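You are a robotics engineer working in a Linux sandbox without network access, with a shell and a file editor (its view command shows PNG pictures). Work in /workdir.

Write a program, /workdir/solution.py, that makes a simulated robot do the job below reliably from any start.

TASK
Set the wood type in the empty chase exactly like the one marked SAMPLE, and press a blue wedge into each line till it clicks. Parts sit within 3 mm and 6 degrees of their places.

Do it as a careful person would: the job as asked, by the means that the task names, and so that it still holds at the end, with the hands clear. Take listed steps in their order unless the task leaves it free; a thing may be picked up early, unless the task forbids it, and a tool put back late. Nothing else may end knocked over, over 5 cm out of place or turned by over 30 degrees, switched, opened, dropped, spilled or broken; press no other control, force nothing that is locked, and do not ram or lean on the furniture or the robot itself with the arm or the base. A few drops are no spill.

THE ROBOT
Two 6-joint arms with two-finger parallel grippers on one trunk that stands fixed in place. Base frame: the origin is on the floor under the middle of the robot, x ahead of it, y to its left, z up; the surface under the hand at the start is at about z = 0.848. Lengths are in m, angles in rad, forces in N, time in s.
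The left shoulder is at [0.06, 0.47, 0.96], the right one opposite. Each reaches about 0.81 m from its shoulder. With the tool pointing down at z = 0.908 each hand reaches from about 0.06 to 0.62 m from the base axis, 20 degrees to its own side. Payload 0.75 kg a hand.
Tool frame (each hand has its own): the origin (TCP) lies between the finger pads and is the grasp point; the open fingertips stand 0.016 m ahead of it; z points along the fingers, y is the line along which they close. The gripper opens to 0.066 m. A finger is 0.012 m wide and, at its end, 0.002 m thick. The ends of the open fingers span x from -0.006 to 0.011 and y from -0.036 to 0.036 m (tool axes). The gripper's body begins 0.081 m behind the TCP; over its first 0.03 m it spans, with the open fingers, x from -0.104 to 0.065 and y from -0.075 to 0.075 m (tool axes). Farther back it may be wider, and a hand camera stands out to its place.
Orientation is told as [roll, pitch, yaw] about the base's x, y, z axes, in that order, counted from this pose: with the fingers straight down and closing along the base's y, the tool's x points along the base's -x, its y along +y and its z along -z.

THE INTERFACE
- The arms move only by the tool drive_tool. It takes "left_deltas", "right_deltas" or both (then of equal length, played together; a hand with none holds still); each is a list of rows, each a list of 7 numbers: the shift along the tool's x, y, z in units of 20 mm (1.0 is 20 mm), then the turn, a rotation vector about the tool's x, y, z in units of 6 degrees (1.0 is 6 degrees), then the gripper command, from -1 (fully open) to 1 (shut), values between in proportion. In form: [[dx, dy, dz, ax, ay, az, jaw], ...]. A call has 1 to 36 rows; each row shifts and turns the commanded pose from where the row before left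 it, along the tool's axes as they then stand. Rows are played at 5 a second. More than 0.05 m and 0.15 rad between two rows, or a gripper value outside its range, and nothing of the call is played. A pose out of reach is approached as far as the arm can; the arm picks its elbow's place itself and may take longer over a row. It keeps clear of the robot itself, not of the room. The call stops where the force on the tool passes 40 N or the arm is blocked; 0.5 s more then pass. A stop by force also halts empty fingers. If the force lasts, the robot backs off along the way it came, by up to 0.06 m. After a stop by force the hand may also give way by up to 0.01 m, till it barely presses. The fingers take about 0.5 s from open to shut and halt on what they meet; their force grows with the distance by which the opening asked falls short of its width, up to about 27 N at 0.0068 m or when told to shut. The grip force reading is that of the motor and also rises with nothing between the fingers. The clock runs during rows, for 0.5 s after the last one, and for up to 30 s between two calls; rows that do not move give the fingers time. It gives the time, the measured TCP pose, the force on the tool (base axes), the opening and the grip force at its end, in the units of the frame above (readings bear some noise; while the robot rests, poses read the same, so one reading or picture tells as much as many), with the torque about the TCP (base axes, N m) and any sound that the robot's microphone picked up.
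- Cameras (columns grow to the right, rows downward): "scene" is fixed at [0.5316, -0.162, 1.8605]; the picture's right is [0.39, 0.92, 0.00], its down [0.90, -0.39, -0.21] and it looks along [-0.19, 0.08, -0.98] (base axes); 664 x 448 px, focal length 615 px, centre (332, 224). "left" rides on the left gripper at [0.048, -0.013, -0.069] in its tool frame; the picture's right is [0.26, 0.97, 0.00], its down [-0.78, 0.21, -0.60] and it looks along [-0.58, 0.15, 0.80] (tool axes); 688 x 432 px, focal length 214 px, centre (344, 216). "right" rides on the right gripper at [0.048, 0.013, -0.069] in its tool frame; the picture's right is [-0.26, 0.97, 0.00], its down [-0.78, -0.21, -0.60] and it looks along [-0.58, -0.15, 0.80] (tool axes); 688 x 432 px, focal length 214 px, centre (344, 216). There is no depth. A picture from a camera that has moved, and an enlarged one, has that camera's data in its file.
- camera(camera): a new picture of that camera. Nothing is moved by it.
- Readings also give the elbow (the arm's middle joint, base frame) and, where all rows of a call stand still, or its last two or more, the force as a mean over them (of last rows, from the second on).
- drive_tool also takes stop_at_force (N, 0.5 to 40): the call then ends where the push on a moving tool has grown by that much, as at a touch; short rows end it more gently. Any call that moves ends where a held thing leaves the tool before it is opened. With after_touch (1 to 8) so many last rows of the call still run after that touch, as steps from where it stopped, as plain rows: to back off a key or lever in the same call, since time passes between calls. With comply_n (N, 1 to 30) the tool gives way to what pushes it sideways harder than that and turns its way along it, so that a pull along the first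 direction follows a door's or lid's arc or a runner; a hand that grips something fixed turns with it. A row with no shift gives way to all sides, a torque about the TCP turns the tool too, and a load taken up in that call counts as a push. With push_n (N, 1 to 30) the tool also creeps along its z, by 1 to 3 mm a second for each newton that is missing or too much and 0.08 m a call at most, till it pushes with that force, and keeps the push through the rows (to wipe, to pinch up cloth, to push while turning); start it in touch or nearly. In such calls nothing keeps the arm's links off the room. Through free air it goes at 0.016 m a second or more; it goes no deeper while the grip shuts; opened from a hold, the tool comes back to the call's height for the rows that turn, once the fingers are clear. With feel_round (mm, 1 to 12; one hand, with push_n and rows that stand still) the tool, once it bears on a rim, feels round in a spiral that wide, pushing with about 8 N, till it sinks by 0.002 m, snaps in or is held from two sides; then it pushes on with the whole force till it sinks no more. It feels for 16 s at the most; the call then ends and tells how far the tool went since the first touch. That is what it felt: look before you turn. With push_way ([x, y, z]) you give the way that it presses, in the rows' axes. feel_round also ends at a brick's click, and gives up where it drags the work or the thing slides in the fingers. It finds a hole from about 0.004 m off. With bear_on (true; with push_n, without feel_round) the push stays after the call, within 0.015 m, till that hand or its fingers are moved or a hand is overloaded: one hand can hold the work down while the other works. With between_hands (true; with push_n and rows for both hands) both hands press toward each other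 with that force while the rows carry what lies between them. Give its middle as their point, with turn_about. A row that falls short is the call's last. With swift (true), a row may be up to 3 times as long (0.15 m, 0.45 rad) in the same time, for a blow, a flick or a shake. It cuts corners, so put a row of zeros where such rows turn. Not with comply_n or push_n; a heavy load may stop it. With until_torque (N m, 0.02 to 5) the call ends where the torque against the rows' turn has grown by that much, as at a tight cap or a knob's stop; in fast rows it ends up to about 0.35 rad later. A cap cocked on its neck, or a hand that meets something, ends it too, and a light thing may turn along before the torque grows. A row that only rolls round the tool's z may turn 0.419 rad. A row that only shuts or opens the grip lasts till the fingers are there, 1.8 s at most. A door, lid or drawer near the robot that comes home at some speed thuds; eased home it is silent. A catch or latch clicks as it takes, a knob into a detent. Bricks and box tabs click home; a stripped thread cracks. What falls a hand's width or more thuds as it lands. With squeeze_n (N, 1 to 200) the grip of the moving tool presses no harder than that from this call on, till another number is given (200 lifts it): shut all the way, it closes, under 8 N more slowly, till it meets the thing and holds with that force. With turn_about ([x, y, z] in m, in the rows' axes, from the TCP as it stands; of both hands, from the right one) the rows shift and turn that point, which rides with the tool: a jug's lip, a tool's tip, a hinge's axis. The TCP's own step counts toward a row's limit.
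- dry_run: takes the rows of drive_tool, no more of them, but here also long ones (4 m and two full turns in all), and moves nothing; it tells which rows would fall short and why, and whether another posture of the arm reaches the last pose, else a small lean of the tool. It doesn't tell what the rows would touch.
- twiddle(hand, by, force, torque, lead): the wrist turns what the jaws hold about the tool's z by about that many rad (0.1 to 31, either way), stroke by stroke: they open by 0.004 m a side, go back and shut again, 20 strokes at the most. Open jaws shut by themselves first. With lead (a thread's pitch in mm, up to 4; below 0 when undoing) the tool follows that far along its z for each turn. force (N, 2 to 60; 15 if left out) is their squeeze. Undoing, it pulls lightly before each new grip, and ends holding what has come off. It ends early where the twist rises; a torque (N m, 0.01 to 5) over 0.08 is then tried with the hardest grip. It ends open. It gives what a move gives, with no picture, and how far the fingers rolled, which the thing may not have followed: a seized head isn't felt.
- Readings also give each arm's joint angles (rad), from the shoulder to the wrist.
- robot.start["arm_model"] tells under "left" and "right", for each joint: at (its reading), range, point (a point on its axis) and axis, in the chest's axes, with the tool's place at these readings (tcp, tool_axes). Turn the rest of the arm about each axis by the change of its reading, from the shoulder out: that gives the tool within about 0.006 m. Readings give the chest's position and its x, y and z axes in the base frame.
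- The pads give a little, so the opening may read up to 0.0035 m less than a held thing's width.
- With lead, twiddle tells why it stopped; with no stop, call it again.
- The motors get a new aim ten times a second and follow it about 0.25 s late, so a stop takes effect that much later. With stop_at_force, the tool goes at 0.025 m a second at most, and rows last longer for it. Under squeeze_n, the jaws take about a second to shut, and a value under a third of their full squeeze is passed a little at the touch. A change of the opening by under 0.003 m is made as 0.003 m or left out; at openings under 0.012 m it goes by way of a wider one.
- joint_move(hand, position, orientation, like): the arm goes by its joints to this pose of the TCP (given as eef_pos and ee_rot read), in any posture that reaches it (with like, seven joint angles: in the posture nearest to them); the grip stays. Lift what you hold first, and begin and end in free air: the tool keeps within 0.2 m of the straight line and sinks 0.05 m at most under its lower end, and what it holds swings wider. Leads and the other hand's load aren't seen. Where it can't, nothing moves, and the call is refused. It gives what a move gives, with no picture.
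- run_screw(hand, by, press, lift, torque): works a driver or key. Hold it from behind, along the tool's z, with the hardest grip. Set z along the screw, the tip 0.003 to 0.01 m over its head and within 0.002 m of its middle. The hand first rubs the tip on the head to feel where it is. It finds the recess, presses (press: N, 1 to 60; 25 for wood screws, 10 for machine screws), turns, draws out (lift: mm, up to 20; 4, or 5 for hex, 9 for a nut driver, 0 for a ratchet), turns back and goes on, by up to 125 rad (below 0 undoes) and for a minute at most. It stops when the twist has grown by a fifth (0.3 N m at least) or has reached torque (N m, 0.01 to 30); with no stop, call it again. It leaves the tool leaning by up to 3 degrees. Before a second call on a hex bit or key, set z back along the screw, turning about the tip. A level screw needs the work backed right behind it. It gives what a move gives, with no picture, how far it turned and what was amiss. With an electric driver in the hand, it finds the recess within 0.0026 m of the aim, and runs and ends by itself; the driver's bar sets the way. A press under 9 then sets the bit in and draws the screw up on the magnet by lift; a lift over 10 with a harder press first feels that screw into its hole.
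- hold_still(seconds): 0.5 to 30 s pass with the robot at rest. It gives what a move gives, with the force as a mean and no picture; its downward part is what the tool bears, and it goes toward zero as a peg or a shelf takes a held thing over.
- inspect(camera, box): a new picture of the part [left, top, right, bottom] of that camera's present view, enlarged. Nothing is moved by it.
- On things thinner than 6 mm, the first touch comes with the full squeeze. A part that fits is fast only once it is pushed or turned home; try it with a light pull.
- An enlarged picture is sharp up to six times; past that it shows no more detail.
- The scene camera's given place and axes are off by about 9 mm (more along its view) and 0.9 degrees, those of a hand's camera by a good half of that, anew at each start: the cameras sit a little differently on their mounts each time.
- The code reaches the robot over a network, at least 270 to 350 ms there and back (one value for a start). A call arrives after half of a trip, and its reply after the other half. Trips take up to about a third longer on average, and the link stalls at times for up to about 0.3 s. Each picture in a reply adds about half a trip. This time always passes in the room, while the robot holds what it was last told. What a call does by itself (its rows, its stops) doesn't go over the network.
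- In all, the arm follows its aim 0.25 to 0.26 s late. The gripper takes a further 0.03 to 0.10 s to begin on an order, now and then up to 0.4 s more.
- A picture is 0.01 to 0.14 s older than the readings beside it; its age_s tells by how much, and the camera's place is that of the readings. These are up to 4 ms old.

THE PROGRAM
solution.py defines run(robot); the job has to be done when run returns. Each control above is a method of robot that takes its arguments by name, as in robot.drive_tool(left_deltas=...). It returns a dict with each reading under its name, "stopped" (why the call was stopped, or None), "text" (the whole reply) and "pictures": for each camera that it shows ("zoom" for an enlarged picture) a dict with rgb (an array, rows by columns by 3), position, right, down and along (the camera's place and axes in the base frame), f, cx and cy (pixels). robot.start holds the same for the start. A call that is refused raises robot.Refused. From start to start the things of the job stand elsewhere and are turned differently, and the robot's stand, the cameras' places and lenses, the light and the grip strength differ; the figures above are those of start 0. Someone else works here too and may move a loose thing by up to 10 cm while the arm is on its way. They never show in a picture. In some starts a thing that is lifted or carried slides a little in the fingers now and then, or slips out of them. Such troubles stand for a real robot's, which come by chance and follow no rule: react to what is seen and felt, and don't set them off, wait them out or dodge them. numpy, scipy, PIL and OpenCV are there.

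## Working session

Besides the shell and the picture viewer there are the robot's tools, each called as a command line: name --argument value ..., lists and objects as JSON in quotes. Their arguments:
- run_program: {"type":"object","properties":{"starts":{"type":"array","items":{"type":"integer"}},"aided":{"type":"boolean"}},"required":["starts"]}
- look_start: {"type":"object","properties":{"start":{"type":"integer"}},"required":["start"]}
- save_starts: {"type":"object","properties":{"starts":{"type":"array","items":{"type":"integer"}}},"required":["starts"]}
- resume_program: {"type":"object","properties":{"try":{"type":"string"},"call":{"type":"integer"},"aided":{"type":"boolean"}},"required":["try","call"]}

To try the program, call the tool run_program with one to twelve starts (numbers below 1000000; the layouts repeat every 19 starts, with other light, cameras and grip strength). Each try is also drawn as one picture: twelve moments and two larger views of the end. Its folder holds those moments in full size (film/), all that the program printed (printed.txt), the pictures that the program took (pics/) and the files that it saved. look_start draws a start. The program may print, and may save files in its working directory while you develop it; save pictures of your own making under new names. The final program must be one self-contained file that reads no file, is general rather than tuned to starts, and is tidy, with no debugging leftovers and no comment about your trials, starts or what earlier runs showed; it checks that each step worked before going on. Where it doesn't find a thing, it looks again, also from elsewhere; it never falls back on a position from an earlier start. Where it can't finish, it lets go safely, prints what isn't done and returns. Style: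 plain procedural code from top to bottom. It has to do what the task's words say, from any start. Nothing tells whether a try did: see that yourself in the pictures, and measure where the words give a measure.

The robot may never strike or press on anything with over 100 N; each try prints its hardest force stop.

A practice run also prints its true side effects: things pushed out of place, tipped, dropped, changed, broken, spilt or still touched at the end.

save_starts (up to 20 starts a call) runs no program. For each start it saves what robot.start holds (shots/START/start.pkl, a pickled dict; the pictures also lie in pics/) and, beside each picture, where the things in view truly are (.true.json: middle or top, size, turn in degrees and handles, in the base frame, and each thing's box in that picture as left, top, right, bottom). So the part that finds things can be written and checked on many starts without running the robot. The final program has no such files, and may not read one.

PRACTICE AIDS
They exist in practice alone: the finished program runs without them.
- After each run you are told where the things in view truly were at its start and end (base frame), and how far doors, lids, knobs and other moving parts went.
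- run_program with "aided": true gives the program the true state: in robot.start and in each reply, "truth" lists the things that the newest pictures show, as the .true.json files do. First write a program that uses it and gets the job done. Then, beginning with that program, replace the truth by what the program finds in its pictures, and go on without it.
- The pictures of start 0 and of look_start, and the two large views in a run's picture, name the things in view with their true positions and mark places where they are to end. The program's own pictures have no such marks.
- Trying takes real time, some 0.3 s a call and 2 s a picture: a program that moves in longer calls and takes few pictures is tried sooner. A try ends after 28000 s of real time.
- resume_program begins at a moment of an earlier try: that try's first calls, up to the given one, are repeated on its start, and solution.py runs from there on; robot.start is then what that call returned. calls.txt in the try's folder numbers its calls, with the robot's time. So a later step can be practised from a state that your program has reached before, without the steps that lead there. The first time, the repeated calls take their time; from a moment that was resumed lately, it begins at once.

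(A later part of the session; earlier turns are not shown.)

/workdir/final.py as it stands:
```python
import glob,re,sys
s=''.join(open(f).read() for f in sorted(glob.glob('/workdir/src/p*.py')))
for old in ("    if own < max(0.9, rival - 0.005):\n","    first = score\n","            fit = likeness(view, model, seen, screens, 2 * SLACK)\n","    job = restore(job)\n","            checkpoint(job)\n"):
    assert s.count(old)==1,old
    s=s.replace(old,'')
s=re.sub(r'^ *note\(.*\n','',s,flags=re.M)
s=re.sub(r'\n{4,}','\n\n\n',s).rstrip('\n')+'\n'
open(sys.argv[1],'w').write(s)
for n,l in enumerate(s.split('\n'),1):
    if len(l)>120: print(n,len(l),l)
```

```bash
cd /workdir && sed -n 790,1215p /tmp/final.py
```

```text
    scores, poses = np.array(scores), []
    while scores.max() > 0.4 and len(poses) < 4:
        k, i, j = np.unravel_index(scores.argmax(), scores.shape)
        poses.append(middle @ shift(*grid[i, j]) @ turn("z", yaws[k]))
        scores[:, np.linalg.norm(grid - grid[i, j], axis=2) < 0.14] = 0
    return poses


def wood_share(view, chase, y):
    face = chase @ shift(0, y, CHASE_FLOOR + BLOCK_HEIGHT)
    return top_view(view, face, LINE_LENGTH / 2, BODY / 2, 0.002)[0][..., WOOD].mean()


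def fit_chase(job, view, rough, height_doubt):
    """The pose, label to the front, of a chase near a rough one, and how well it fits from 0 to 1."""
    row = box(LINE_LENGTH - 0.004, BODY - 0.004, BLOCK_HEIGHT, WOOD, 0.05)
    screens = [(row, rough @ shift(0, y, CHASE_FLOOR)) for y in LINES if wood_share(view, rough, y) > 0.05]
    doubt = spread_of(0.004, 0.004, height_doubt, TINY, TINY, 0.04)
    pose = fit_colours(view, rough, doubt, [(job.frame, rough)], screens)
    pose = max((pose, pose @ turn("z", np.pi)),
               key=lambda way: np.median(sample(view.tones, project(view, carry(way, job.frame.marks))[None])))
    return locate(view, job.frame, [pose], doubt, screens, (7, 5, 3, 2, 2))


def seek_chase(job, height_doubt, sample=None):
    """Look for a chase with one camera after another: one full of type or, given that sample, the other one."""
    for camera in CAMERAS:
        for rough in find_chases(job, wide_view(job, camera)):
            if camera != "scene":
                closer = find_chases(job, scene_view(job, rough[:3, 3], 0.4))
                rough = min(closer, key=lambda pose: distance(pose, rough), default=rough)
            view = scene_view(job, rough[:3, 3], 0.27)
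            fits = [fit_chase(job, view, rough @ turn("z", yaw), height_doubt) for yaw in (0, np.pi / 2)]
            pose, fit = max(fits, key=lambda fit: fit[1])
            full = min(wood_share(view, pose, y) for y in LINES) > 0.1
            if fit > 0.8 - leniency(job.setbacks) and (full if sample is None else distance(pose, sample) > 0.1):
                return pose
    raise RuntimeError("a chase is not in sight")


def green_patch(job, view):
    """The points of the largest green patch on the table."""
    plane = shift(*WORK_MIDDLE, job.table + TRAY_FLOOR)
    maps, grid = top_view(view, plane, 0.35, 0.7, 0.004)
    labels, _ = ndimage.label(ndimage.binary_opening(maps[..., GREEN] > 0.5, np.ones((2, 2))))
    return carry(plane, grid[labels == np.bincount(labels.ravel(), minlength=2)[1:].argmax() + 1])


def find_tray(job, wide):
    """Note the middle of the green tray and the points of its floor that are well off the rim."""
    patch = green_patch(job, wide)
    for camera in CAMERAS:
        glimpse = green_patch(job, wide_view(job, camera)) if len(patch) < 800 else []
        if len(glimpse):
            patch = green_patch(job, scene_view(job, glimpse.mean(axis=0), 0.55))
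    require(len(patch) >= 800, "the tray is not in sight")
    middle, size, angle = cv2.minAreaRect(patch[:, :2].astype(np.float32))
    pose = shift(*middle, job.table + TRAY_FLOOR) @ turn("z", np.radians(angle))
    xs, ys = (np.linspace(-half, half, int(half / 0.005) + 2) for half in np.abs(np.array(size) / 2 - 0.036))
    job.tray, job.floor = pose[:3, 3], carry(pose, [(x, y, 0) for x in xs for y in ys])
    job.slab = box(*size, TRAY_FLOOR, GREEN, 0.1), pose @ shift(0, 0, -TRAY_FLOOR)


def find_lumps(view, middle, known):
    """Points round the middle where a part may lie, other than on the known things, each with
    whether it is on the tray. The biggest come first."""
    step, plane = 0.0015, shift(*middle) @ shift(0, 0, BLOCK_HEIGHT / 2)
    maps, grid = top_view(view, plane, 0.3, 0.3, step)
    covered = np.zeros(view.rgb.shape[:2], np.uint8)
    for model, pose in known:
        corners = np.rint(project(view, carry(pose, model.corners))).astype(np.int32)
        cv2.fillConvexPoly(covered, cv2.convexHull(corners), 1)
    free = ndimage.binary_erosion(sample(covered, project(view, carry(plane, grid)))[..., 0] == 0, np.ones((3, 3)))
    green = maps[..., GREEN] > 0.5
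    on_tray = ndimage.binary_fill_holes(green) & ~green
    coloured = ndimage.binary_closing(free & (maps[..., WOOD] + maps[..., BLUE] > 0.4), np.ones((9, 9)))
    depth = ndimage.gaussian_filter(ndimage.distance_transform_edt((on_tray | coloured) & free), 1.5) * step
    lumps = []
    while depth.max() > 0.0035:
        cell = np.unravel_index(depth.argmax(), depth.shape)
        lumps.append((middle + grid[cell], on_tray[cell]))
        depth[np.linalg.norm(grid - grid[cell], axis=2) < depth[cell] + 0.017] = 0
    return lumps


def read_glyphs(view, pose, length):
    """The glyphs on a stretch of type whose foot has this pose, in the order of its x axis."""
    face, _ = top_view(view, pose @ shift(0, 0, BLOCK_HEIGHT + RELIEF / 2), length / 2, BODY / 2, GRAIN)
    ink = np.pad(face[3:-3, 5:-5, [WOOD, BLUE, GREEN]].sum(axis=2) < 0.5, ((3, 3), (5, 5)))
    labels, count = ndimage.label(ndimage.binary_opening(ink, np.ones((6, 6))))
    glyphs = []
    for k, bounds in enumerate(ndimage.find_objects(labels), 1):
        mask = labels == k
        if mask.sum() * GRAIN ** 2 > 6e-5:
            glyphs.append(SimpleNamespace(
                mask=mask, colour=RED if face[..., RED][mask].mean() > 0.4 else DARK,
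                size=np.array(mask[bounds].shape) * GRAIN,
                shape=cv2.resize(mask[bounds].astype(np.float32), (8, 8), interpolation=cv2.INTER_AREA)))
    return glyphs


def glyph_gap(a, b):
    return np.abs(a.shape - b.shape).mean() + 10 * np.abs(a.size - b.size).sum() + (a.colour != b.colour)


def read_line(job, foot):
    """The glyphs of a line from its closed end on, and the end (1 or -1) at which its wedge is."""
    view = scene_view(job, carry(foot, [0, 0, BLOCK_HEIGHT]), 0.175)
    face, grid = top_view(view, foot @ shift(0, 0, WEDGE_HEIGHT), LINE_LENGTH / 2, BODY / 2, 0.001)
    blue = face[..., BLUE].mean(axis=1) > 0.5
    require(blue.sum() * 0.001 > WEDGE_WIDTH / 2, "a line of the sample shows no wedge")
    wedge_end = int(np.sign(grid[blue, 0, 0].mean()))
    glyphs = read_glyphs(view, foot @ shift(-wedge_end * WEDGE_WIDTH / 2, 0, 0), LINE_LENGTH - WEDGE_WIDTH - 0.001)
    return glyphs[::wedge_end], wedge_end


def greenness(view, pose, half_x, half_y, step):
    """Green over red, which tells the tray from wood even in shadow, on a top view grid."""
    grid = top_view(view, pose, half_x, half_y, step)[1]
    red, green, _ = cv2.split(sample(view.tones, project(view, carry(pose, grid))))
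    return green / red, grid


def measure_side(view, pose, rough):
    """How far along a pose's x axis lies the side of a block that is roughly that far out."""
    faces_eye = carry(inverse(pose), view.pose[:3, 3])[0] > rough
    green, grid = greenness(view, pose @ shift(rough, 0, 0.0 if faces_eye else BLOCK_HEIGHT), 0.0025, 0.005, GRAIN / 2)
    rise = np.maximum(np.gradient(green.mean(axis=1)), 1e-6) ** 4
    return rough + rise @ grid[:, 0, 0] / rise.sum()


def read_block(view, point):
    """The block that stands at a point on the tray, read from each side: (glyph, width, body, yaw)."""
    green, grid = greenness(view, shift(*point) @ shift(0, 0, BLOCK_HEIGHT / 2), 0.035, 0.035, GRAIN)
    wood = ndimage.binary_closing(cv2.blur(green, (3, 3)) < 1.0, np.ones((7, 7)))
    labels, _ = ndimage.label(wood)
    sizes = np.bincount(labels[np.linalg.norm(grid, axis=2) < 0.02], minlength=2)[1:]
    if sizes.max() * GRAIN ** 2 < 1e-4:
        return []
    outline = cv2.convexHull(grid[labels == sizes.argmax() + 1][:, :2].astype(np.float32))[:, 0]
    ray = point - view.pose[:3, 3]
    yaws = np.radians(np.arange(360).reshape(4, 90))
    axes = np.stack([np.cos(yaws), np.sin(yaws)], axis=-1)
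    sides = (axes @ outline.T).max(axis=-1) - np.abs(axes @ ray[:2] / ray[2]) * BLOCK_HEIGHT / 2
    k = np.argmin((sides[0] + sides[2]) * (sides[1] + sides[3]))
    poses = [shift(*point) @ turn("z", yaw) for yaw in yaws[:, k]]
    sides = [measure_side(view, pose, rough) for pose, rough in zip(poses, sides[:, k])]
    readings = []
    for quarter, pose in enumerate(poses):
        right, back, left, front = np.roll(sides, -quarter)
        glyphs = read_glyphs(view, pose @ shift((right - left) / 2, (back - front) / 2, 0), left + right)
        readings += [(glyph, left + right, back + front, yaw_of(pose)) for glyph in glyphs]
    return readings


def kind_for(glyph, readings, kinds):
    """The model of the tray's block that bears a glyph. Kinds keeps those made so far, by their reading."""
    gaps = [glyph_gap(glyph, other) + 40 * abs(body - BODY) for other, _, body, _ in readings]
    best = int(np.argmin(gaps))
    require(gaps[best] < 0.25, "a letter of the sample is not on the tray")
    best = next(k for k in [*kinds, best] if glyph_gap(readings[k][0], readings[best][0]) < 0.12)
    return kinds.setdefault(best, block_model(*readings[best][:2]))


def lay_out(models, y, wedge_end):
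    """The slots of a line that these parts fill, from its closed end on."""
    widths = np.array([model.size[0] for model in models])
    require(abs(widths.sum() - LINE_LENGTH) < 0.008, "a line of the sample was misread")
    widths += (LINE_LENGTH - 0.001 - widths.sum()) / len(widths)
    places = wedge_end * (np.cumsum(widths) - widths / 2 - LINE_LENGTH / 2)
    return [SimpleNamespace(model=model, place=shift(x, y, CHASE_FLOOR), way=wedge_end,
                            seated=False, filled=False, locked=False, setbacks=0)
            for model, x in zip(models, places)]


def read_sample(job):
    """Find both chases, read the sample and note, line by line, which kind of part goes where."""
    job.sample = seek_chase(job, 0.015)
    job.chase = seek_chase(job, 0.015, job.sample)
    job.table = job.chase[2, 3]
    texts = [read_line(job, job.sample @ shift(0, y, CHASE_FLOOR)) for y in LINES]

    find_tray(job, scene_view(job))
    view = scene_view(job, job.tray, 0.38)
    readings = [reading for point, on_tray in find_lumps(view, job.tray, []) if on_tray
                for reading in read_block(scene_view(job, point, 0.12), point)]
    require(readings, "there is no type on the tray")

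    wedge, kinds = solid(WEDGE, BLUE, 0.0015), {}
    job.lines = [lay_out([kind_for(glyph, readings, kinds) for glyph in glyphs] + [wedge], y, wedge_end)
                 for y, (glyphs, wedge_end) in zip(LINES, texts)]
    job.kinds = [wedge, *kinds.values()]
    job.upright = np.angle(sum(np.exp(1j * readings[k][3]) for k, model in kinds.items() if not model.symmetric))


def parts_set(job):
    return [(slot.model, job.chase @ slot.place) for line in job.lines for slot in line if slot.filled]


def parts_known(job):
    return [(slot.model, job.sample @ slot.place) for line in job.lines for slot in line] + parts_set(job) + job.loose


def follow_chase(job):
    """Measure the chase anew, wherever it has got to. Gives a close view of it."""
    view = scene_view(job, job.chase[:3, 3], 0.25)
    pose, fit = fit_chase(job, view, job.chase, TINY)
    if fit < 0.8:
        pose = seek_chase(job, TINY, job.sample)
        view = scene_view(job, pose[:3, 3], 0.25)
    job.chase = pose
    return view


def best_of(matches):
    return max(matches, key=lambda found: found[0])


def is_there(job, view, model, pose, screens=(), least=0.86):
    """Whether the picture shows this very kind of part at the pose, the right way round."""
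    own = likeness(view, model, pose, screens, SLACK)
    if pose[2, 2] < 0.95:
        return own > least - 0.06
    rival = max(likeness(view, kind, pose @ turn("z", yaw), screens, SLACK) for kind in job.kinds for yaw in (0, np.pi)
                if kind is not model or (yaw and not model.symmetric))
    return own > max(least, rival - 0.02)


def is_set(job, view, slot):
    """Whether the picture shows a slot's part in its place, and neither leaning nor riding on a wall."""
    place = job.chase @ slot.place
    screens = [other for other in parts_set(job) if 0.001 < distance(other[1], place) < 0.04]

    def best_way(ways):
        poses = [place @ shift(x, 0, 0) @ way for x in np.linspace(-0.0025, 0.0025, 9) for way in ways]
        return best_of((likeness(view, slot.model, pose, screens), pose) for pose in poses)

    own, pose = best_way([shift(0, y, 0) for y in (-0.0008, 0, 0.0008)])
    leaning = [shift(0, side * 0.012, 0) @ turn("x", -side * 0.35) @ shift(0, -side * BODY / 2, 0) for side in (-1, 1)]
    rival, _ = best_way(leaning + [shift(0, side * 0.003, CHASE_SIZE[2] - CHASE_FLOOR) for side in (-1, 1)])
    level = own > rival - 0.04 - leniency(slot.setbacks - 3)
    least = 0.86 - leniency(slot.setbacks) if slot.model.glyph else 0.94 - leniency(slot.setbacks - 3)
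    return level and is_there(job, view, slot.model, pose, screens, least)


def check_lines(job, view):
    """Till its line is locked, a part that was seated counts as set only while it is seen in its slot.

    Parts that follow an emptied slot have to come out again.
    """
    for line in job.lines:
        for k, slot in enumerate(line):
            slot.seated = all(other.seated for other in line[:k + 1])
            slot.filled = line[-1].locked or (slot.seated and is_set(job, view, slot))


def in_chase(chase, point, margin=0.0):
    return np.all(np.abs(carry(inverse(chase), point)[:2]) < CHASE_SIZE[:2] / 2 + margin)


def is_stray(job, part):
    """Whether a loose part is not upright, or lies on a chase or on other parts."""
    pose = part[1]
    return pose[2, 2] < 0.9999 or pose[2, 3] > job.table + TRAY_FLOOR + 0.001


def solids(job):
    """All that a part may lie on or a finger may meet."""
    bars = [(bar, chase @ place) for chase in (job.chase, job.sample) for bar, place in job.frame.bars]
    return parts_known(job) + bars


def let_rest(job, view, model, pose):
    """Slide a pose along the line of sight to the lowest place where it cuts into nothing."""
    middle = middle_of(model, pose)
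    points = middle + (carry(pose, model.edges[::2, 0]) - middle) * [0.8, 0.8, 1]
    ray = view.pose[:3, 3] - middle
    slides = np.outer(job.table + np.arange(0, 0.04, 0.001) - points[:, 2].min(), ray / ray[2])
    room = clearance(points + slides[:, None] + [0, 0, 0.0005], near(middle, solids(job) + [job.slab], 0.04))
    return shift(*slides[np.argmax(room.min(axis=1) > 0)]) @ pose


def match(view, model, start, sigmas, screens):
    """Fit a part near a pose that is uncertain by sigmas in the base's axes: (score, model, pose)."""
    doubt = spread_about(frame(start[:3, :3].T, model.middle), *sigmas)
    start = fit_colours(view, start, doubt, [(model, start)], screens)
    pose, fit = locate(view, model, [start], doubt, screens, (5, 3, 2))
    hidden = 1 - in_sight(view, carry(pose, model.skin[::7, 0]), screens).mean()
    score = (fit + 3 * likeness(view, model, pose, screens, SLACK)) / 4 - ramp(hidden, 0.5, 1.5)
    if not model.glyph:
        score += 0.03 - 0.1 * unevenness(view, model, pose, screens)
    return score, model, pose


def match_standing(job, view, point, screens):
    """The best match of an upright part near a point."""
    pose = shift(*point) @ turn("z", job.upright)
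    for quarters, slack, swing in ((1, 0.004, 0.8), (4, 0.001, 0.08)):
        sigmas = slack, slack, TINY, TINY, TINY, swing
        score, model, pose = best_of(match(view, kind, pose @ turn("z", quarter * np.pi / 2), sigmas, screens)
                                     for kind in job.kinds for quarter in range(quarters))
        pose = let_rest(job, view, model, pose)
    known = yaw_of(job.last_put) if distance(job.last_put, pose) < 0.02 else job.upright
    return score, model, pose @ turn("z", np.pi * (model.symmetric and np.cos(yaw_of(pose) - known) < 0))


def match_toppled(view, kind, middle, screens):
    """The best match of a part of this kind that has fallen over or, if that fits clearly better, leans."""
    flat, leaning = [], []
    for tip in (frame(), turn("x", np.pi / 2), turn("y", np.pi / 2), turn("x", np.pi)):
        model = kind if tip[2, 2] > 0.5 else kind.faceless
        for yaw in np.arange(8) * np.pi / 4:
            start = shift(*middle) @ turn("z", yaw) @ tip @ shift(*-model.middle)
            leaning.append(match(view, model, start, (0.003, 0.003, TINY, 0.15, 0.15, 0.3), screens))
            if tip[2, 2] < 0.5:
                flat.append(match(view, model, start, (0.003, 0.003, TINY, TINY, TINY, 0.3), screens))
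    leaning.sort(key=lambda found: -found[0])
    leaning += [match(view, *found[1:], (0.001, 0.001, TINY, 0.2, 0.2, 0.1), screens) for found in leaning[:8]]
    leaning = [(score - (0.07 if pose[2, 2] > 0.95 else 0.035), model, pose) for score, model, pose in leaning]
    return best_of(flat + leaning)


def relief_shown(view, model, pose, screens):
    """How plainly the picture shows a block's raised glyph: above 0 if it does, 0 if it is hidden."""
    points, paint, weight = probes_in_view(view, [(model, pose)], screens)
    ink, wood = (colours_at(view.maps, *project(view, points).T, colour) for colour in (model.glyph.colour, WOOD))
    share = weight * (paint == model.glyph.colour) / max(np.abs(weight).sum(), 1)
    return (ink * (1 - wood) - 0.35) @ share / (share.sum() + 0.01)


def tell_top(job, view, kind, pose, screens):
    """Of the poses in which a block has much the same outline as in this one, the likeliest."""
    pivot = shift(*kind.middle)
    doubt = spread_about(pivot, 0.001, 0.001, 0.001, 0.02, 0.02, 0.02)
    expected = job.last_put if distance(job.last_put @ pivot, pose @ pivot) < 0.025 else pose
    ways = [pose @ pivot @ turn("y", tips * np.pi / 2) @ turn("z", turns * np.pi / 2) @ inverse(pivot)
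            for tips in range(4) for turns in range(4)]
    scores = 0.01 * whim(job, len(ways))
    for k, way in enumerate(ways):
        seen, fit = locate(view, kind, [way], doubt, screens, (5, 3, 2))
        scores[k] += fit + 0.15 * relief_shown(view, kind, seen, screens) + 0.004 * np.sum((way * expected)[:3, :3])
    return ways[scores.argmax()]


def identify(job, view, point):
    """The part not yet known that lies at a point, as (model, pose), or None."""
    screens = near(point, parts_known(job), 0.04)
    score, model, pose = match_standing(job, view, point, screens)
    if score < 0.93 or not model.glyph:
        toppled = [match_toppled(view, kind, middle_of(model, pose), screens)
                   for kind in missing(job) if kind.colour == model.colour]
        better = [found for found in toppled if found[0] > max(0.89, score + (0.02 if model.glyph else 0.01))]
        if better:
            score, model, pose = best_of(better)
            pose = let_rest(job, view, model, tell_top(job, view, model.kind, pose, screens) if model.glyph else pose)
    part = model.kind if pose[2, 2] > 0.5 else model.kind.faceless, pose
    behind = carry(pose, model.skin[::7, 0])
    behind += 0.1 * unit(behind - view.pose[:3, 3])
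    fresh = in_sight(view, behind, [other for other in screens if other[0].colour == model.colour]).mean() > 0.3
    wanted = not is_stray(job, part) or is_missing(job, model.kind)
    return part if score > 0.85 - leniency(job.setbacks) / 2 and fresh and wanted else None


def is_missing(job, kind):
    """Whether fewer parts of a kind are at hand than are still needed."""
    at_hand = [model for model, _ in job.loose] + [arm.load for arm in job.arms.values() if arm.load]
    needed = sum(slot.model is kind and not slot.filled for line in job.lines for slot in line)
    return needed > sum(model.kind is kind for model in at_hand)


def missing(job):
    return [kind for kind in job.kinds if is_missing(job, kind)]


def find_changes(job, wide):
    """Points of the table that look different since all the parts were last at hand, the plainest first."""
    plane = shift(*WORK_MIDDLE, job.table + TRAY_FLOOR)
    points = carry(plane, top_view(wide, plane, 0.4, 0.8, 0.002)[1])
    pixels = project(wide, points + [0, 0, BLOCK_HEIGHT])
    change = np.abs(sample(wide.maps - job.before.maps, pixels)[..., [WOOD, BLUE]]).sum(axis=2)
    change, found = ndimage.gaussian_filter(change * in_picture(wide, pixels), 4), []
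    while change.max() > 0.15 and len(found) < 8:
        found.append(points[np.unravel_index(change.argmax(), change.shape)])
        change[np.linalg.norm(points - found[-1], axis=2) < 0.025] = 0
    return found


def examine(job, points, close_view):
    """Look closely at one point after another for as long as parts are missing."""
    for point in points:
        if missing(job) and not near(point + [0, 0, BLOCK_HEIGHT / 2], parts_known(job), 0.002):
            part = identify(job, close_view(point), point)
            job.loose += [part] if part else []


def survey(job):
    """Look the table over: where the tray and the chase are, what is set and what lies loose."""
    wide = scene_view(job)
    job.before = job.before or wide
    find_tray(job, wide)
    view = follow_chase(job)
    check_lines(job, view)
    on_chase = [point for point, _ in find_lumps(view, job.chase[:3, 3] + [0, 0, CHASE_FLOOR], parts_set(job))
                if in_chase(job.chase, point)]
    view = scene_view(job, job.tray, 0.38)
    job.loose = [part for part in job.loose if not is_stray(job, part) and is_there(job, view, *part)]
    for elsewhere in ([], on_chase + find_changes(job, wide)):
        on_tray = [point for point, inside in find_lumps(view, job.tray, job.loose) if inside]
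        examine(job, elsewhere + on_tray, lambda point: scene_view(job, point, 0.12))
    if not missing(job) and not any(is_stray(job, part) for part in job.loose):
        job.before = wide


# ---------------------------------------------------------------- planning

def strain(job, hand, tools):
    """How unwelcome tool poses are to an arm; infinite where it can't take them."""
    q = joints_to_read(job, hand, tools)
    cost = 2 * ramp(q[..., 2], 0.95, 0.5) ** 2 + ramp(np.abs(q[..., 5]), 2.7, 2.95) ** 2
    able = (q[..., 2] > 0.5) & (np.abs(q[..., 5]) < 2.95) & (q[..., 1] < 1.17) & (q[..., 4] < 2.0) & (q[..., 4] > 0.3)
    lowest = (tools[..., 2, :3] @ HAND_CORNERS.T).min(axis=-1) + tools[..., 2, 3]
    return np.where(able & (np.abs(q[..., 3]) < 2.0) & (lowest > job.table + 0.033), cost, np.inf)


def eased(job, hand, tool, most):
    """The nearest pose to this one that the arm can take, tipped about the line between the pads."""
```

```bash
cd /workdir && sed -n 1215,1720p /tmp/final.py
```

```text
    """The nearest pose to this one that the arm can take, tipped about the line between the pads."""
    angles = sorted(np.linspace(-most, most, 21), key=abs)
    tools = np.array([tool @ shift(*PAD) @ turn("y", angle) @ shift(*-PAD) for angle in angles])
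    able = np.isfinite(strain(job, hand, tools))
    require(able.any(), "the hand can't take the pose that a part needs")
    return tools[able.argmax()]


def whim(job, count):
    """Chance costs that grow with the setbacks, so that what failed is tried in another way."""
    return job.dice.random(count) * max(job.setbacks - 1, 0)


def grasps_of(job, model, up=(0, 0, 1)):
    """Ways to hold a part from above, that being up in its frame: tool poses in that frame, widths and costs.

    The skew ones reach farther; the part squares itself up as the fingers shut.
    """
    axes = np.roll(np.eye(3), np.argmax(np.abs(up)) + 1, axis=0)
    axes[:, 1:] *= np.sign(axes[:, 2] @ up)
    size = np.abs(model.size @ axes)
    above = size[2] / 2 - 0.004 if axes[2, 2] > 0.5 else 0.003
    choices = [(quarter, tilt, 0.0) for quarter in range(4) for tilt in np.radians(np.arange(-45, 36, 5))]
    choices += [(quarter, tilt, skew) for quarter in range(4) for tilt in (-0.6, 0.5) for skew in (-0.25, 0.25)]
    tools = [tool_over((0, 0, above - 0.008 * abs(skew)), quarter * np.pi / 2, tilt, skew)
             for quarter, tilt, skew in choices]
    quarters, tilts, skews = np.array(choices).T
    costs = ((tilts - 0.26) / 0.35) ** 2 + 0.3 * (quarters % 2) + 14 * np.abs(skews) + whim(job, len(tools))
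    return frame(axes, model.middle) @ tools, np.where(quarters % 2, size[0], size[1]), costs


def setting_cost(tools):
    """A part goes into its line only when it is held across that line."""
    return np.where(np.abs(tools[:, 1, 1]) > 0.99, 1.0 * (tools[:, 0, 0] > 0), np.inf)


def crowding(job, part, tools, widths):
    """How nearly the fingers, opened round a part, would meet other things; infinite where they would."""
    finger = FINGER_CORNERS + np.multiply.outer(widths / 2 + 0.007, [[0, 1, 0]])
    fingers = np.concatenate([finger, finger * [1, -1, 1]], axis=1)
    points = np.array([carry(part[1] @ tool, corners) for tool, corners in zip(tools, fingers)])
    others = [other for other in near(middle_of(*part), solids(job), 0.05) if other is not part]
    room = clearance(points, others).min(axis=-1)
    return np.where(room > -0.002, 4 * ramp(room, 0.008, -0.002) ** 2, np.inf)


def plan_move(job, part, goals, goal_costs, final=False):
    """The cheapest way to take a part to one of the goals. A final move ends in the chase."""
    model, pose = part
    tools, widths, costs = grasps_of(job, model, pose[2, :3])
    costs = costs + crowding(job, part, tools, widths) + (setting_cost(tools) if final else 0.0)
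    plans = []
    goals, goal_costs = goals[np.isfinite(goal_costs)], goal_costs[np.isfinite(goal_costs)]
    for hand in SIDE:
        taking = costs + strain(job, hand, pose @ tools)
        for k in np.flatnonzero(np.isfinite(taking) & (len(goals) > 0)):
            total = taking[k] + strain(job, hand, goals @ tools[k]) + goal_costs
            plans.append(SimpleNamespace(cost=total.min(), hand=hand, part=part, grasp=tools[k], width=widths[k],
                                         goal=goals[total.argmin()], final=final))
    return cheapest(plans)


def cheapest(plans):
    return min([SimpleNamespace(cost=np.inf, goal=None), *plans], key=lambda plan: plan.cost)


def tray_spots(job):
    yaws = [turn("z", yaw) for yaw in job.upright + np.radians(np.arange(0, 360, 15))]
    return (np.array([shift(*point) for point in job.floor])[:, None] @ yaws).reshape(-1, 4, 4)


def room_cost(job, spots, others):
    """How tight it is at spots on the tray; infinite where a part and the open fingers don't fit."""
    taken = np.reshape([middle_of(*other)[:2] for other in others], (-1, 2))
    room = np.linalg.norm(spots[:, None, :2, 3] - taken, axis=2).min(axis=1, initial=1.0)
    room -= 0.006 * np.abs(np.sin(2 * (np.arctan2(spots[:, 1, 0], spots[:, 0, 0]) - job.upright)))
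    blocked = sum(np.linalg.norm(spots[:, :2, 3] - spot[:2, 3], axis=1) < 0.047 for spot in job.blocked[-3:])
    return np.where(room > 0.047, ramp(room, 0.058, 0.047) ** 2 + 3 * blocked, np.inf)


def onward_cost(job, model, spots, goal):
    """What it would cost to set a part from each of the spots."""
    tools, _, costs = grasps_of(job, model)
    onward = np.full(len(spots), np.inf)
    for hand in SIDE:
        there = costs + setting_cost(tools) + strain(job, hand, goal @ tools)
        for k in np.flatnonzero(np.isfinite(there) & (there < there.min() + 6)):
            onward = np.minimum(onward, there[k] + strain(job, hand, spots @ tools[k]))
    return onward


def others_than(job, part):
    return [other for other in job.loose if other is not part]


def plan_way_clear(job, part, place=None):
    """Move the nearest other part to a free spot: away from a place meant for this part, or else from its side."""
    others, spots = others_than(job, part), tray_spots(job)
    if place is None:
        place, others = part[1], near(middle_of(*part), others, 0.03)
    blockers = sorted(others, key=lambda other: distance(other[1], place))[:1]
    room = room_cost(job, spots, job.loose + [(part[0], place)])
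    return cheapest(plan_move(job, other, spots, room) for other in blockers)


def plan_step(job, slot):
    """The next move toward filling a slot: straight there, by way of a better spot, or making room."""
    goal, spots, plans = job.chase @ slot.place, tray_spots(job), []
    onward = onward_cost(job, slot.model, spots, goal)
    for part in job.loose:
        if part[0] is not slot.model or is_stray(job, part):
            continue
        others = others_than(job, part)
        plans.append(plan_move(job, part, goal[None], np.zeros(1), True))
        if plans[-1].cost < 1.5:
            continue
        plans.append(plan_move(job, part, spots, onward + room_cost(job, spots, others) + 1.0))
        ideal = plan_move(job, part, spots, onward + 4.0)
        if ideal.cost <= plans[-1].cost:
            plans.append(plan_way_clear(job, part, ideal.goal))
            plans[-1].cost = min(ideal.cost, 100.0) if np.isfinite(plans[-1].cost) else np.inf
    return cheapest(plans)


def resting_places(job, model, others):
    """Poses on the tray, upright or not, in which a part may be let go of, and how good they are."""
    spots = job.dice.permutation(tray_spots(job))
    room = room_cost(job, spots, others)
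    spots, room = spots[np.isfinite(room)][:500], room[np.isfinite(room)][:500]
    places, costs = [], []
    for axis in "xy":
        for quarter in range(4):
            for lean in (0.0, 0.18, -0.18, 0.36, -0.36):
                pose = turn(axis, quarter * np.pi / 2 + lean) @ shift(*-model.middle)
                places.append(spots @ raised(pose, -carry(pose, model.skin[:, 0])[:, 2].min()))
                faces_away = places[-1][:, 0, 2] * (quarter % 2)
                costs.append(2 * room + 25 * min(quarter, 4 - quarter) + 10 * abs(lean) + 3 * faces_away)
    return np.concatenate(places), np.concatenate(costs)


def plan_tidying(job):
    """The move that takes the topmost stray part that can be taken to the tray, righting it as far as it goes."""
    strays = sorted((part for part in job.loose if is_stray(job, part)), key=lambda part: -middle_of(*part)[2])
    for part in strays:
        plan = plan_move(job, part, *resting_places(job, part[0], others_than(job, part)))
        if np.isfinite(plan.cost):
            return plan
    return cheapest(plan_way_clear(job, part) for part in strays)


def plan_put_back(job, hand):
    """A free place on the tray for the part that a hand is left holding, else where it came from."""
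    arm = job.arms[hand]
    places, costs = resting_places(job, arm.load, job.loose)
    costs = costs + strain(job, hand, places @ arm.grasp) + whim(job, len(costs))
    return places[costs.argmin()] if np.isfinite(costs).any() else arm.taken_at @ inverse(arm.grasp)


def plan_press(job, slot):
    """The hand that is to press a wedge, best with its fingertips across the line, and its pose in the chase."""
    tools, _, costs = grasps_of(job, slot.model)
    costs += np.abs(tools[:, 1, 1])
    for tool in tools:
        lower_half = FINGERTIP - [0.0025 * np.sign(np.round(tool[2, 0], 2)), 0, 0]
        tool[:3, 3] += [0.0015 * slot.way, 0, WEDGE_HEIGHT] - carry(tool, lower_half)
    tools = slot.place @ tools
    totals = {hand: costs + strain(job, hand, job.chase @ tools) for hand in SIDE}
    hand = min(SIDE, key=lambda hand: totals[hand].min())
    require(np.isfinite(totals[hand].min()), "a wedge is out of reach")
    return hand, tools[totals[hand].argmin()]


# ---------------------------------------------------------------- handling the parts

def apparent_doubt(job, hand, pose):
    """How a thing's apparent pose depends on the arm's errors, and the covariance of that pose."""
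    arm, q = job.arms[hand], read_joints(job, hand)
    believed = inverse(pose) @ true_tool(hand, arm.errors, q)
    slopes = np.array([to_twist(believed @ inverse(true_tool(hand, arm.errors + nudge, q)) @ pose)
                       for nudge in TINY * np.eye(len(arm.errors))]).T / TINY
    return slopes, slopes @ arm.doubt @ slopes.T + spread_of(0.0015, 0.0015, 0.0015, 0.012, 0.012, 0.02)


def sight(job, hand, model, pose, beside):
    """Measure a thing's pose with the hand's camera and learn the arm's errors from it.

    While those are little known, the things beside it help.
    """
    arm = job.arms[hand]
    slopes, usual = apparent_doubt(job, hand, pose)
    blur = np.sqrt(np.trace(usual[:3, :3]) / 3)
    view = hand_view(job, hand, middle_of(model, pose), model.size.max() + 0.04 + 10 * blur + 0.02 * job.setbacks)
    beside = [thing for thing in beside if distance(thing[1], pose) < 0.13]
    held = [(arm.load, view.tool @ inverse(arm.grasp))] if arm.load else []
    rough = blur > 0.006 and model is not job.frame
    astray = usual + spread_about(frame(pose[:3, :3].T, model.middle), 0.004, 0.004, 0.008, 0.15, 0.15, 0.15)
    stray = is_stray(job, (model, pose))
    doubts = [usual] if rough or model is job.frame else [astray if stray else usual, astray]
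    seen = pose
    for doubt in doubts:
        start = seen if doubt is doubts[0] else pose
        seen = fit_colours(view, start, doubt, [(model, start)] + (beside if rough else []), held)
        screens = held + [(other, seen @ inverse(pose) @ place if doubt is usual else place) for other, place in beside]
        if rough:
            found = likeness(view, model, seen, screens, 2 * SLACK) > 0.8
            doubt = doubt + spread_of(0.002, 0.002, 0.003, 0.03, 0.03, 0.01)
        else:
            seen, fit = locate(view, model, [pose, seen], doubt, screens)
            least = 0.86 - leniency(job.setbacks)
            found = fit > least - 0.09 and (model is job.frame or is_there(job, view, model, seen, screens, least))
        if found:
            break
    arm.misses = 0 if found else arm.misses + (not stray)
    require(found, "a thing is not where it was last seen")
    gain = arm.doubt @ slopes.T @ np.linalg.inv(doubt)
    arm.errors += gain @ to_twist(inverse(pose) @ seen)
    arm.doubt = arm.doubt - gain @ slopes @ arm.doubt + 0.004 * spread_of(*ARM_ERRORS)
    return tool_now(job, hand) @ inverse(view.tool) @ seen


def sight_held(job, hand):
    """Measure how the load sits in the fingers. False if the picture doesn't tell."""
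    arm = job.arms[hand]
    model, pad = arm.load, arm.grasp @ shift(*PAD)
    closing = np.round(pad[:3, 1])
    pad[:3, :3] = cv2.Rodrigues(np.cross(pad[:3, 1], closing))[0] @ pad[:3, :3]
    pad[:3, 3] -= closing * np.dot(closing, pad[:3, 3] - model.middle)
    pose = tool_now(job, hand) @ shift(*PAD) @ inverse(pad)
    view = hand_view(job, hand, middle_of(model, pose), 0.075)
    seen, fit = pose, 0.0
    for slack, swing in [(1, 0.0)] + [(3, swing) for swing in (0.0, 0.7, -0.7, 1.4, -1.4)]:
        if not swing or fit < 0.8:
            start = pose @ pad @ turn("y", swing) @ inverse(pad)
            doubt = spread_about(pad, 0.002 * slack, 0.0004, 0.002 * slack, 0.005, 0.04 * slack ** 2, 0.008)
            other, better = locate(view, model, [start, fit_colours(view, start, doubt, [(model, start)])], doubt)
            if better > fit + 0.04:
                seen, fit = other, better
    if fit > 0.72:
        arm.grasp = inverse(seen) @ view.tool
    return fit > 0.72


def approach(job, hand, model, pose, tool, beside):
    """Come down over a thing, looking at it, to a little above a tool pose in its frame. Gives its pose."""
    arm, height = job.arms[hand], 0.03 + max(depth_of(model, pose, pose @ tool), 0.004)
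    if arm.misses > 2:
        arm.errors, arm.doubt, arm.misses = np.zeros(len(ARM_ERRORS)), spread_of(*ARM_ERRORS), 0
    for attempt in range(4):
        blur = np.sqrt(np.trace(apparent_doubt(job, hand, tool_now(job, hand))[1][:3, :3]) / 3)
        (move if attempt else travel)(job, hand, [raised(pose @ tool, height if blur < 0.008 else 0.12)])
        seen = sight(job, hand, model, pose, beside)
        if blur < 0.006:
            break
    require(blur < 0.006, "the hand's place stays unclear")
    return seen


def depth_of(model, pose, tool):
    """How far the pads lie below the top of a thing."""
    return carry(pose, model.corners)[:, 2].max() - carry(tool, PAD)[2]


def let_go(job, hand):
    here, job.arms[hand].load = tool_now(job, hand), None
    set_jaws(job, hand, min(job.reading[hand + "_width"] + 0.016, 0.066))
    move(job, hand, [raised(here, 0.002), raised(here, 0.035)], 0.012)


def pick(job, hand, part, grasp, width):
    """Take a loose part and measure how it sits in the fingers."""
    arm, others = job.arms[hand], others_than(job, part)
    arm.opening = width + 0.015
    seen = approach(job, hand, *part, grasp, others + parts_set(job))
    goal = arm.taken_at = eased(job, hand, seen @ grasp, 0.3)
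    settle(job, hand, raised(goal, 0.014 + depth_of(part[0], seen, goal)), 0.002)
    move(job, hand, [goal], 0.008)
    settle(job, hand, goal, 0.0018)
    arm.grasp, job.loose = inverse(seen) @ tool_now(job, hand), others
    gripped = abs(set_jaws(job, hand, 0.0) + 0.001 - width) < 0.004
    if not gripped:
        let_go(job, hand)
    require(gripped, "the fingers missed a part")
    arm.load = part[0]
    move(job, hand, [raised(goal, 0.04)], 0.015)
    sight_held(job, hand)


def put_down(job, hand, spot):
    """Lower the load onto a spot, step by step till the hand no longer follows, and release it."""
    arm = job.arms[hand]
    travel(job, hand, [raised(eased(job, hand, spot @ arm.grasp, 0.4), 0.035)])
    sight_held(job, hand)
    goal = eased(job, hand, spot @ arm.grasp, 0.4)
    lowest = [carry(pose, arm.load.skin[:, 0])[:, 2].min() for pose in (spot, goal @ inverse(arm.grasp))]
    goal = raised(goal, lowest[0] - lowest[1])
    move(job, hand, [raised(goal, 0.012)], 0.01)
    for depth in np.arange(-0.002, 0.02, 0.004):
        before = tool_now(job, hand)
        move(job, hand, [raised(goal, -depth)], 0.005, press=0.0)
        if before[2, 3] - tool_now(job, hand)[2, 3] < 0.0018:
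            break
    if distance(tool_now(job, hand), goal) > 0.014:
        job.blocked.append(spot)
        raise RuntimeError("something lies where a part was to be put")
    job.last_put = spot
    let_go(job, hand)


def seat(job, hand, slot, chase):
    """Tip the load in against one wall of its line, level it, close it up and lower it. True if it went in."""
    arm, place = job.arms[hand], chase @ slot.place
    wall = np.sign(carry(inverse(place), shoulder(hand))[1])
    edge, grasp = shift(0, wall * BODY / 2, 0), inverse(place) @ eased(job, hand, place @ arm.grasp, 0.08)

    def at(along, across, height, roll=0.0):
        tipped = edge @ turn("x", -wall * roll) @ inverse(edge)
        return place @ shift(slot.way * along, wall * across, height) @ tipped @ grasp

    def offset():
        return (inverse(place) @ tool_now(job, hand) @ inverse(arm.grasp))[:3, 3] * [slot.way, wall, 1]

    entry, lead = (0.0, 0.0) if slot.model.colour == BLUE else (0.008, 0.003)
    move(job, hand, [at(0.008, -0.003, 0.014, 0.14)], 0.008)
    settle(job, hand, at(entry, -0.003, 0.014, 0.14))
    move(job, hand, [at(entry, -0.003, 0.002, 0.14)], 0.003, press=0.0)
    for more in (0.0, 0.0025, 0.005):
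        push = 0.003 + more
        move(job, hand, [at(entry, more - 0.002, 0.001, 0.14), at(entry, push, 0.001, 0.13)], 0.002, press=0.0)
        move(job, hand, [at(entry, push, 0.001, 0.1), at(entry, push - 0.0015, 0.001 - more)], 0.002, press=0.0)
        _, across, height = offset()
        if height < 0.006 or across > 0.004:
            break
    if height > 0.006 or abs(across) > 0.004:
        return False
    move(job, hand, [at(-lead, across, 0.0015), at(-lead, across, -0.002)], 0.003, press=0.0)
    for more in (0.003, 0.006):
        along, _, height = offset()
        if along < 0.001 and height < 0.002:
            break
        farther = at(-lead - more * (along > 0.001), across, -0.002 - more * (height > 0.002))
        move(job, hand, [farther], 0.003, press=0.0)
    return True


def set_part(job, hand, slot):
    """Carry the load to the chase and leave it in its slot."""
    arm = job.arms[hand]
    entry = slot.place @ shift(slot.way * 0.008, 0, 0)
    for _ in range(3):
        tool = inverse(job.chase) @ eased(job, hand, job.chase @ entry @ arm.grasp, 0.15)
        chase = approach(job, hand, job.frame, job.chase, tool, parts_set(job))
        require(sight_held(job, hand), "a part sits badly in the fingers")
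        slot.filled = slot.seated = seat(job, hand, slot, chase)
        if slot.seated:
            break
        move(job, hand, [raised(tool_now(job, hand), 0.03)], 0.008)
    require(slot.seated, "a part did not go into its line")
    job.last_put = job.chase @ slot.place
    let_go(job, hand)


def press_wedge(job, slot):
    """Press on a wedge with the shut fingertips, harder and harder, till it clicks.

    One that keeps failing to click is given up as badly seated, so that it gets set anew.
    """
    hand, tool = plan_press(job, slot)
    job.arms[hand].opening = 0.04
    goal = approach(job, hand, job.frame, job.chase, tool, parts_set(job)) @ tool
    set_jaws(job, hand, 0.0)
    settle(job, hand, raised(goal, 0.008))
    for force in range(0, 30, 2):
        move(job, hand, [raised(goal, -0.001)], 0.003, press=force)
        miss = carry(tool_now(job, hand), FINGERTIP) - carry(goal, FINGERTIP)
        load = np.linalg.norm(job.reading[hand + "_contact_force"])
        if job.clicked or np.linalg.norm(miss) > 0.008 or load > min(31 + 2 * job.setbacks, 37):
            break
    move(job, hand, [raised(tool_now(job, hand), 0.03)], 0.008)
    slot.seated = job.clicked or job.setbacks % 4 < 3
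    require(job.clicked, "a wedge did not click")


def put_loads_back(job):
    """Put down what the hands still hold. True if there was anything."""
    laden = [hand for hand in SIDE if job.arms[hand].load]
    for hand in laden:
        put_down(job, hand, plan_put_back(job, hand))
    return bool(laden)


def look_round(job):
    """Search for the missing parts from another side, with the cameras on the hands."""
    for hand, middle in (("left", job.tray), ("right", np.r_[job.chase[:2, 3], job.tray[2]])):
        if missing(job):
            lumps = find_lumps(look_out(job, hand), middle, parts_known(job))
            points = [point for point, _ in lumps if not in_chase(job.sample, point)]
            points.sort(key=lambda point: np.linalg.norm(point - middle))
            examine(job, points[:8], lambda point: hand_view(job, hand, point, 0.1))
            park(job, hand)


def take_step(job, slot):
    """Do the next thing that brings a slot nearer to being done."""
    if put_loads_back(job):
        return
    if job.setbacks > 1 and not slot.filled and all(model.kind is not slot.model for model, _ in job.loose):
        look_round(job)
    plan = plan_tidying(job)
    if np.isinf(plan.cost) or job.setbacks % 3 == 2:
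        if slot.filled:
            press_wedge(job, slot)
            return
        plan = min(plan_step(job, slot), plan, key=lambda plan: np.isinf(plan.cost))
    require(np.isfinite(plan.cost), "the next part is out of sight or out of reach")
    if plan.final and slot.seated:
        slot.seated = is_missing(job, slot.model)
        raise RuntimeError("a part is no longer seen in its line")
    pick(job, plan.hand, plan.part, plan.grasp, plan.width)
    if plan.final:
        set_part(job, plan.hand, slot)
    else:
        put_down(job, plan.hand, plan_put_back(job, plan.hand) if is_stray(job, plan.part) else plan.goal)


def next_slot(job):
    """The slot to work on: all the type first, then the wedges. One that keeps failing waits for the others."""
    slots = [next((slot for slot in line if not slot.filled), line[-1]) for line in job.lines if not line[-1].locked]
    return min((slot for slot in slots if slot.setbacks < MOST_SETBACKS),
               key=lambda slot: (slot.model.colour == BLUE, slot.setbacks // 5), default=None)


def clear_hands(job):
    """Put down what is still held and take both hands away from the work."""
    for hand in list(SIDE) * 4:
        try:
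            if job.arms[hand].load:
                put_down(job, hand, plan_put_back(job, hand))
            park(job, hand)
        except job.troubles as trouble:
            print("Could not clear the", hand, "hand:", trouble)
            job.setbacks += 1


def report(job):
    """Take a last look at the chase and print what isn't done."""
    if not job.lines:
        print("Not done: the sample could not be read, so nothing was set.")
        return
    view = scene_view(job, job.chase[:3, 3], 0.25)
    for number, line in enumerate(job.lines, 1):
        amiss = sum(not (slot.filled and is_set(job, view, slot)) for slot in line)
        if amiss:
            print(f"Not done: {amiss} of the parts of line {number} are not seen in their places.")
        if not line[-1].locked:
            print(f"Not done: the wedge of line {number} has not clicked.")
        elif not amiss:
            print(f"Line {number} is set and locked.")


def run(robot):
    job = SimpleNamespace(robot=robot, reading=robot.start,
                          troubles=(RuntimeError, ValueError, cv2.error, robot.Refused),
                          scene_pose=view_of(robot.start["pictures"]["scene"]).pose,
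                          arms={hand: new_arm(robot.start, hand) for hand in SIDE},
                          frame=chase_model(), table=TABLE_HEIGHT, lines=[], loose=[], blocked=[], before=None,
                          last_put=np.eye(4), clicked=False, setbacks=0, dice=np.random.default_rng(0))
    for _ in range(MOST_STEPS):
        slot, job.clicked = None, False
        try:
            for hand in SIDE:
                if not job.arms[hand].calibrated:
                    calibrate(job, hand)
                park(job, hand)
            if not job.lines:
                read_sample(job)
            survey(job)
            slot = next_slot(job)
            if slot is None:
                break
            job.setbacks = slot.setbacks
            take_step(job, slot)
        except job.troubles as trouble:
            print("Setback:", trouble)
            job.setbacks += 1
        if slot:
            slot.setbacks, slot.locked = job.setbacks, job.clicked and slot.filled and slot.model.colour == BLUE
        if job.setbacks > MOST_SETBACKS:
            break
    clear_hands(job)
    report(job)
```

```bash
cd /workdir && cp -r src src_v8 && python3 final.py solution.py && python3 -m py_compile solution.py && grep -n "open(\|pickle\|note(\|truth\|import " solution.py; wc solution.py; md5sum solution.py
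```

```text
11:from types import SimpleNamespace
13:import cv2
14:import numpy as np
15:from scipy import linalg, ndimage
16:from scipy.spatial.transform import Rotation
 1704 10913 84475 solution.py
3c2773e6d76f4303b74bfdc309210873  solution.py
```

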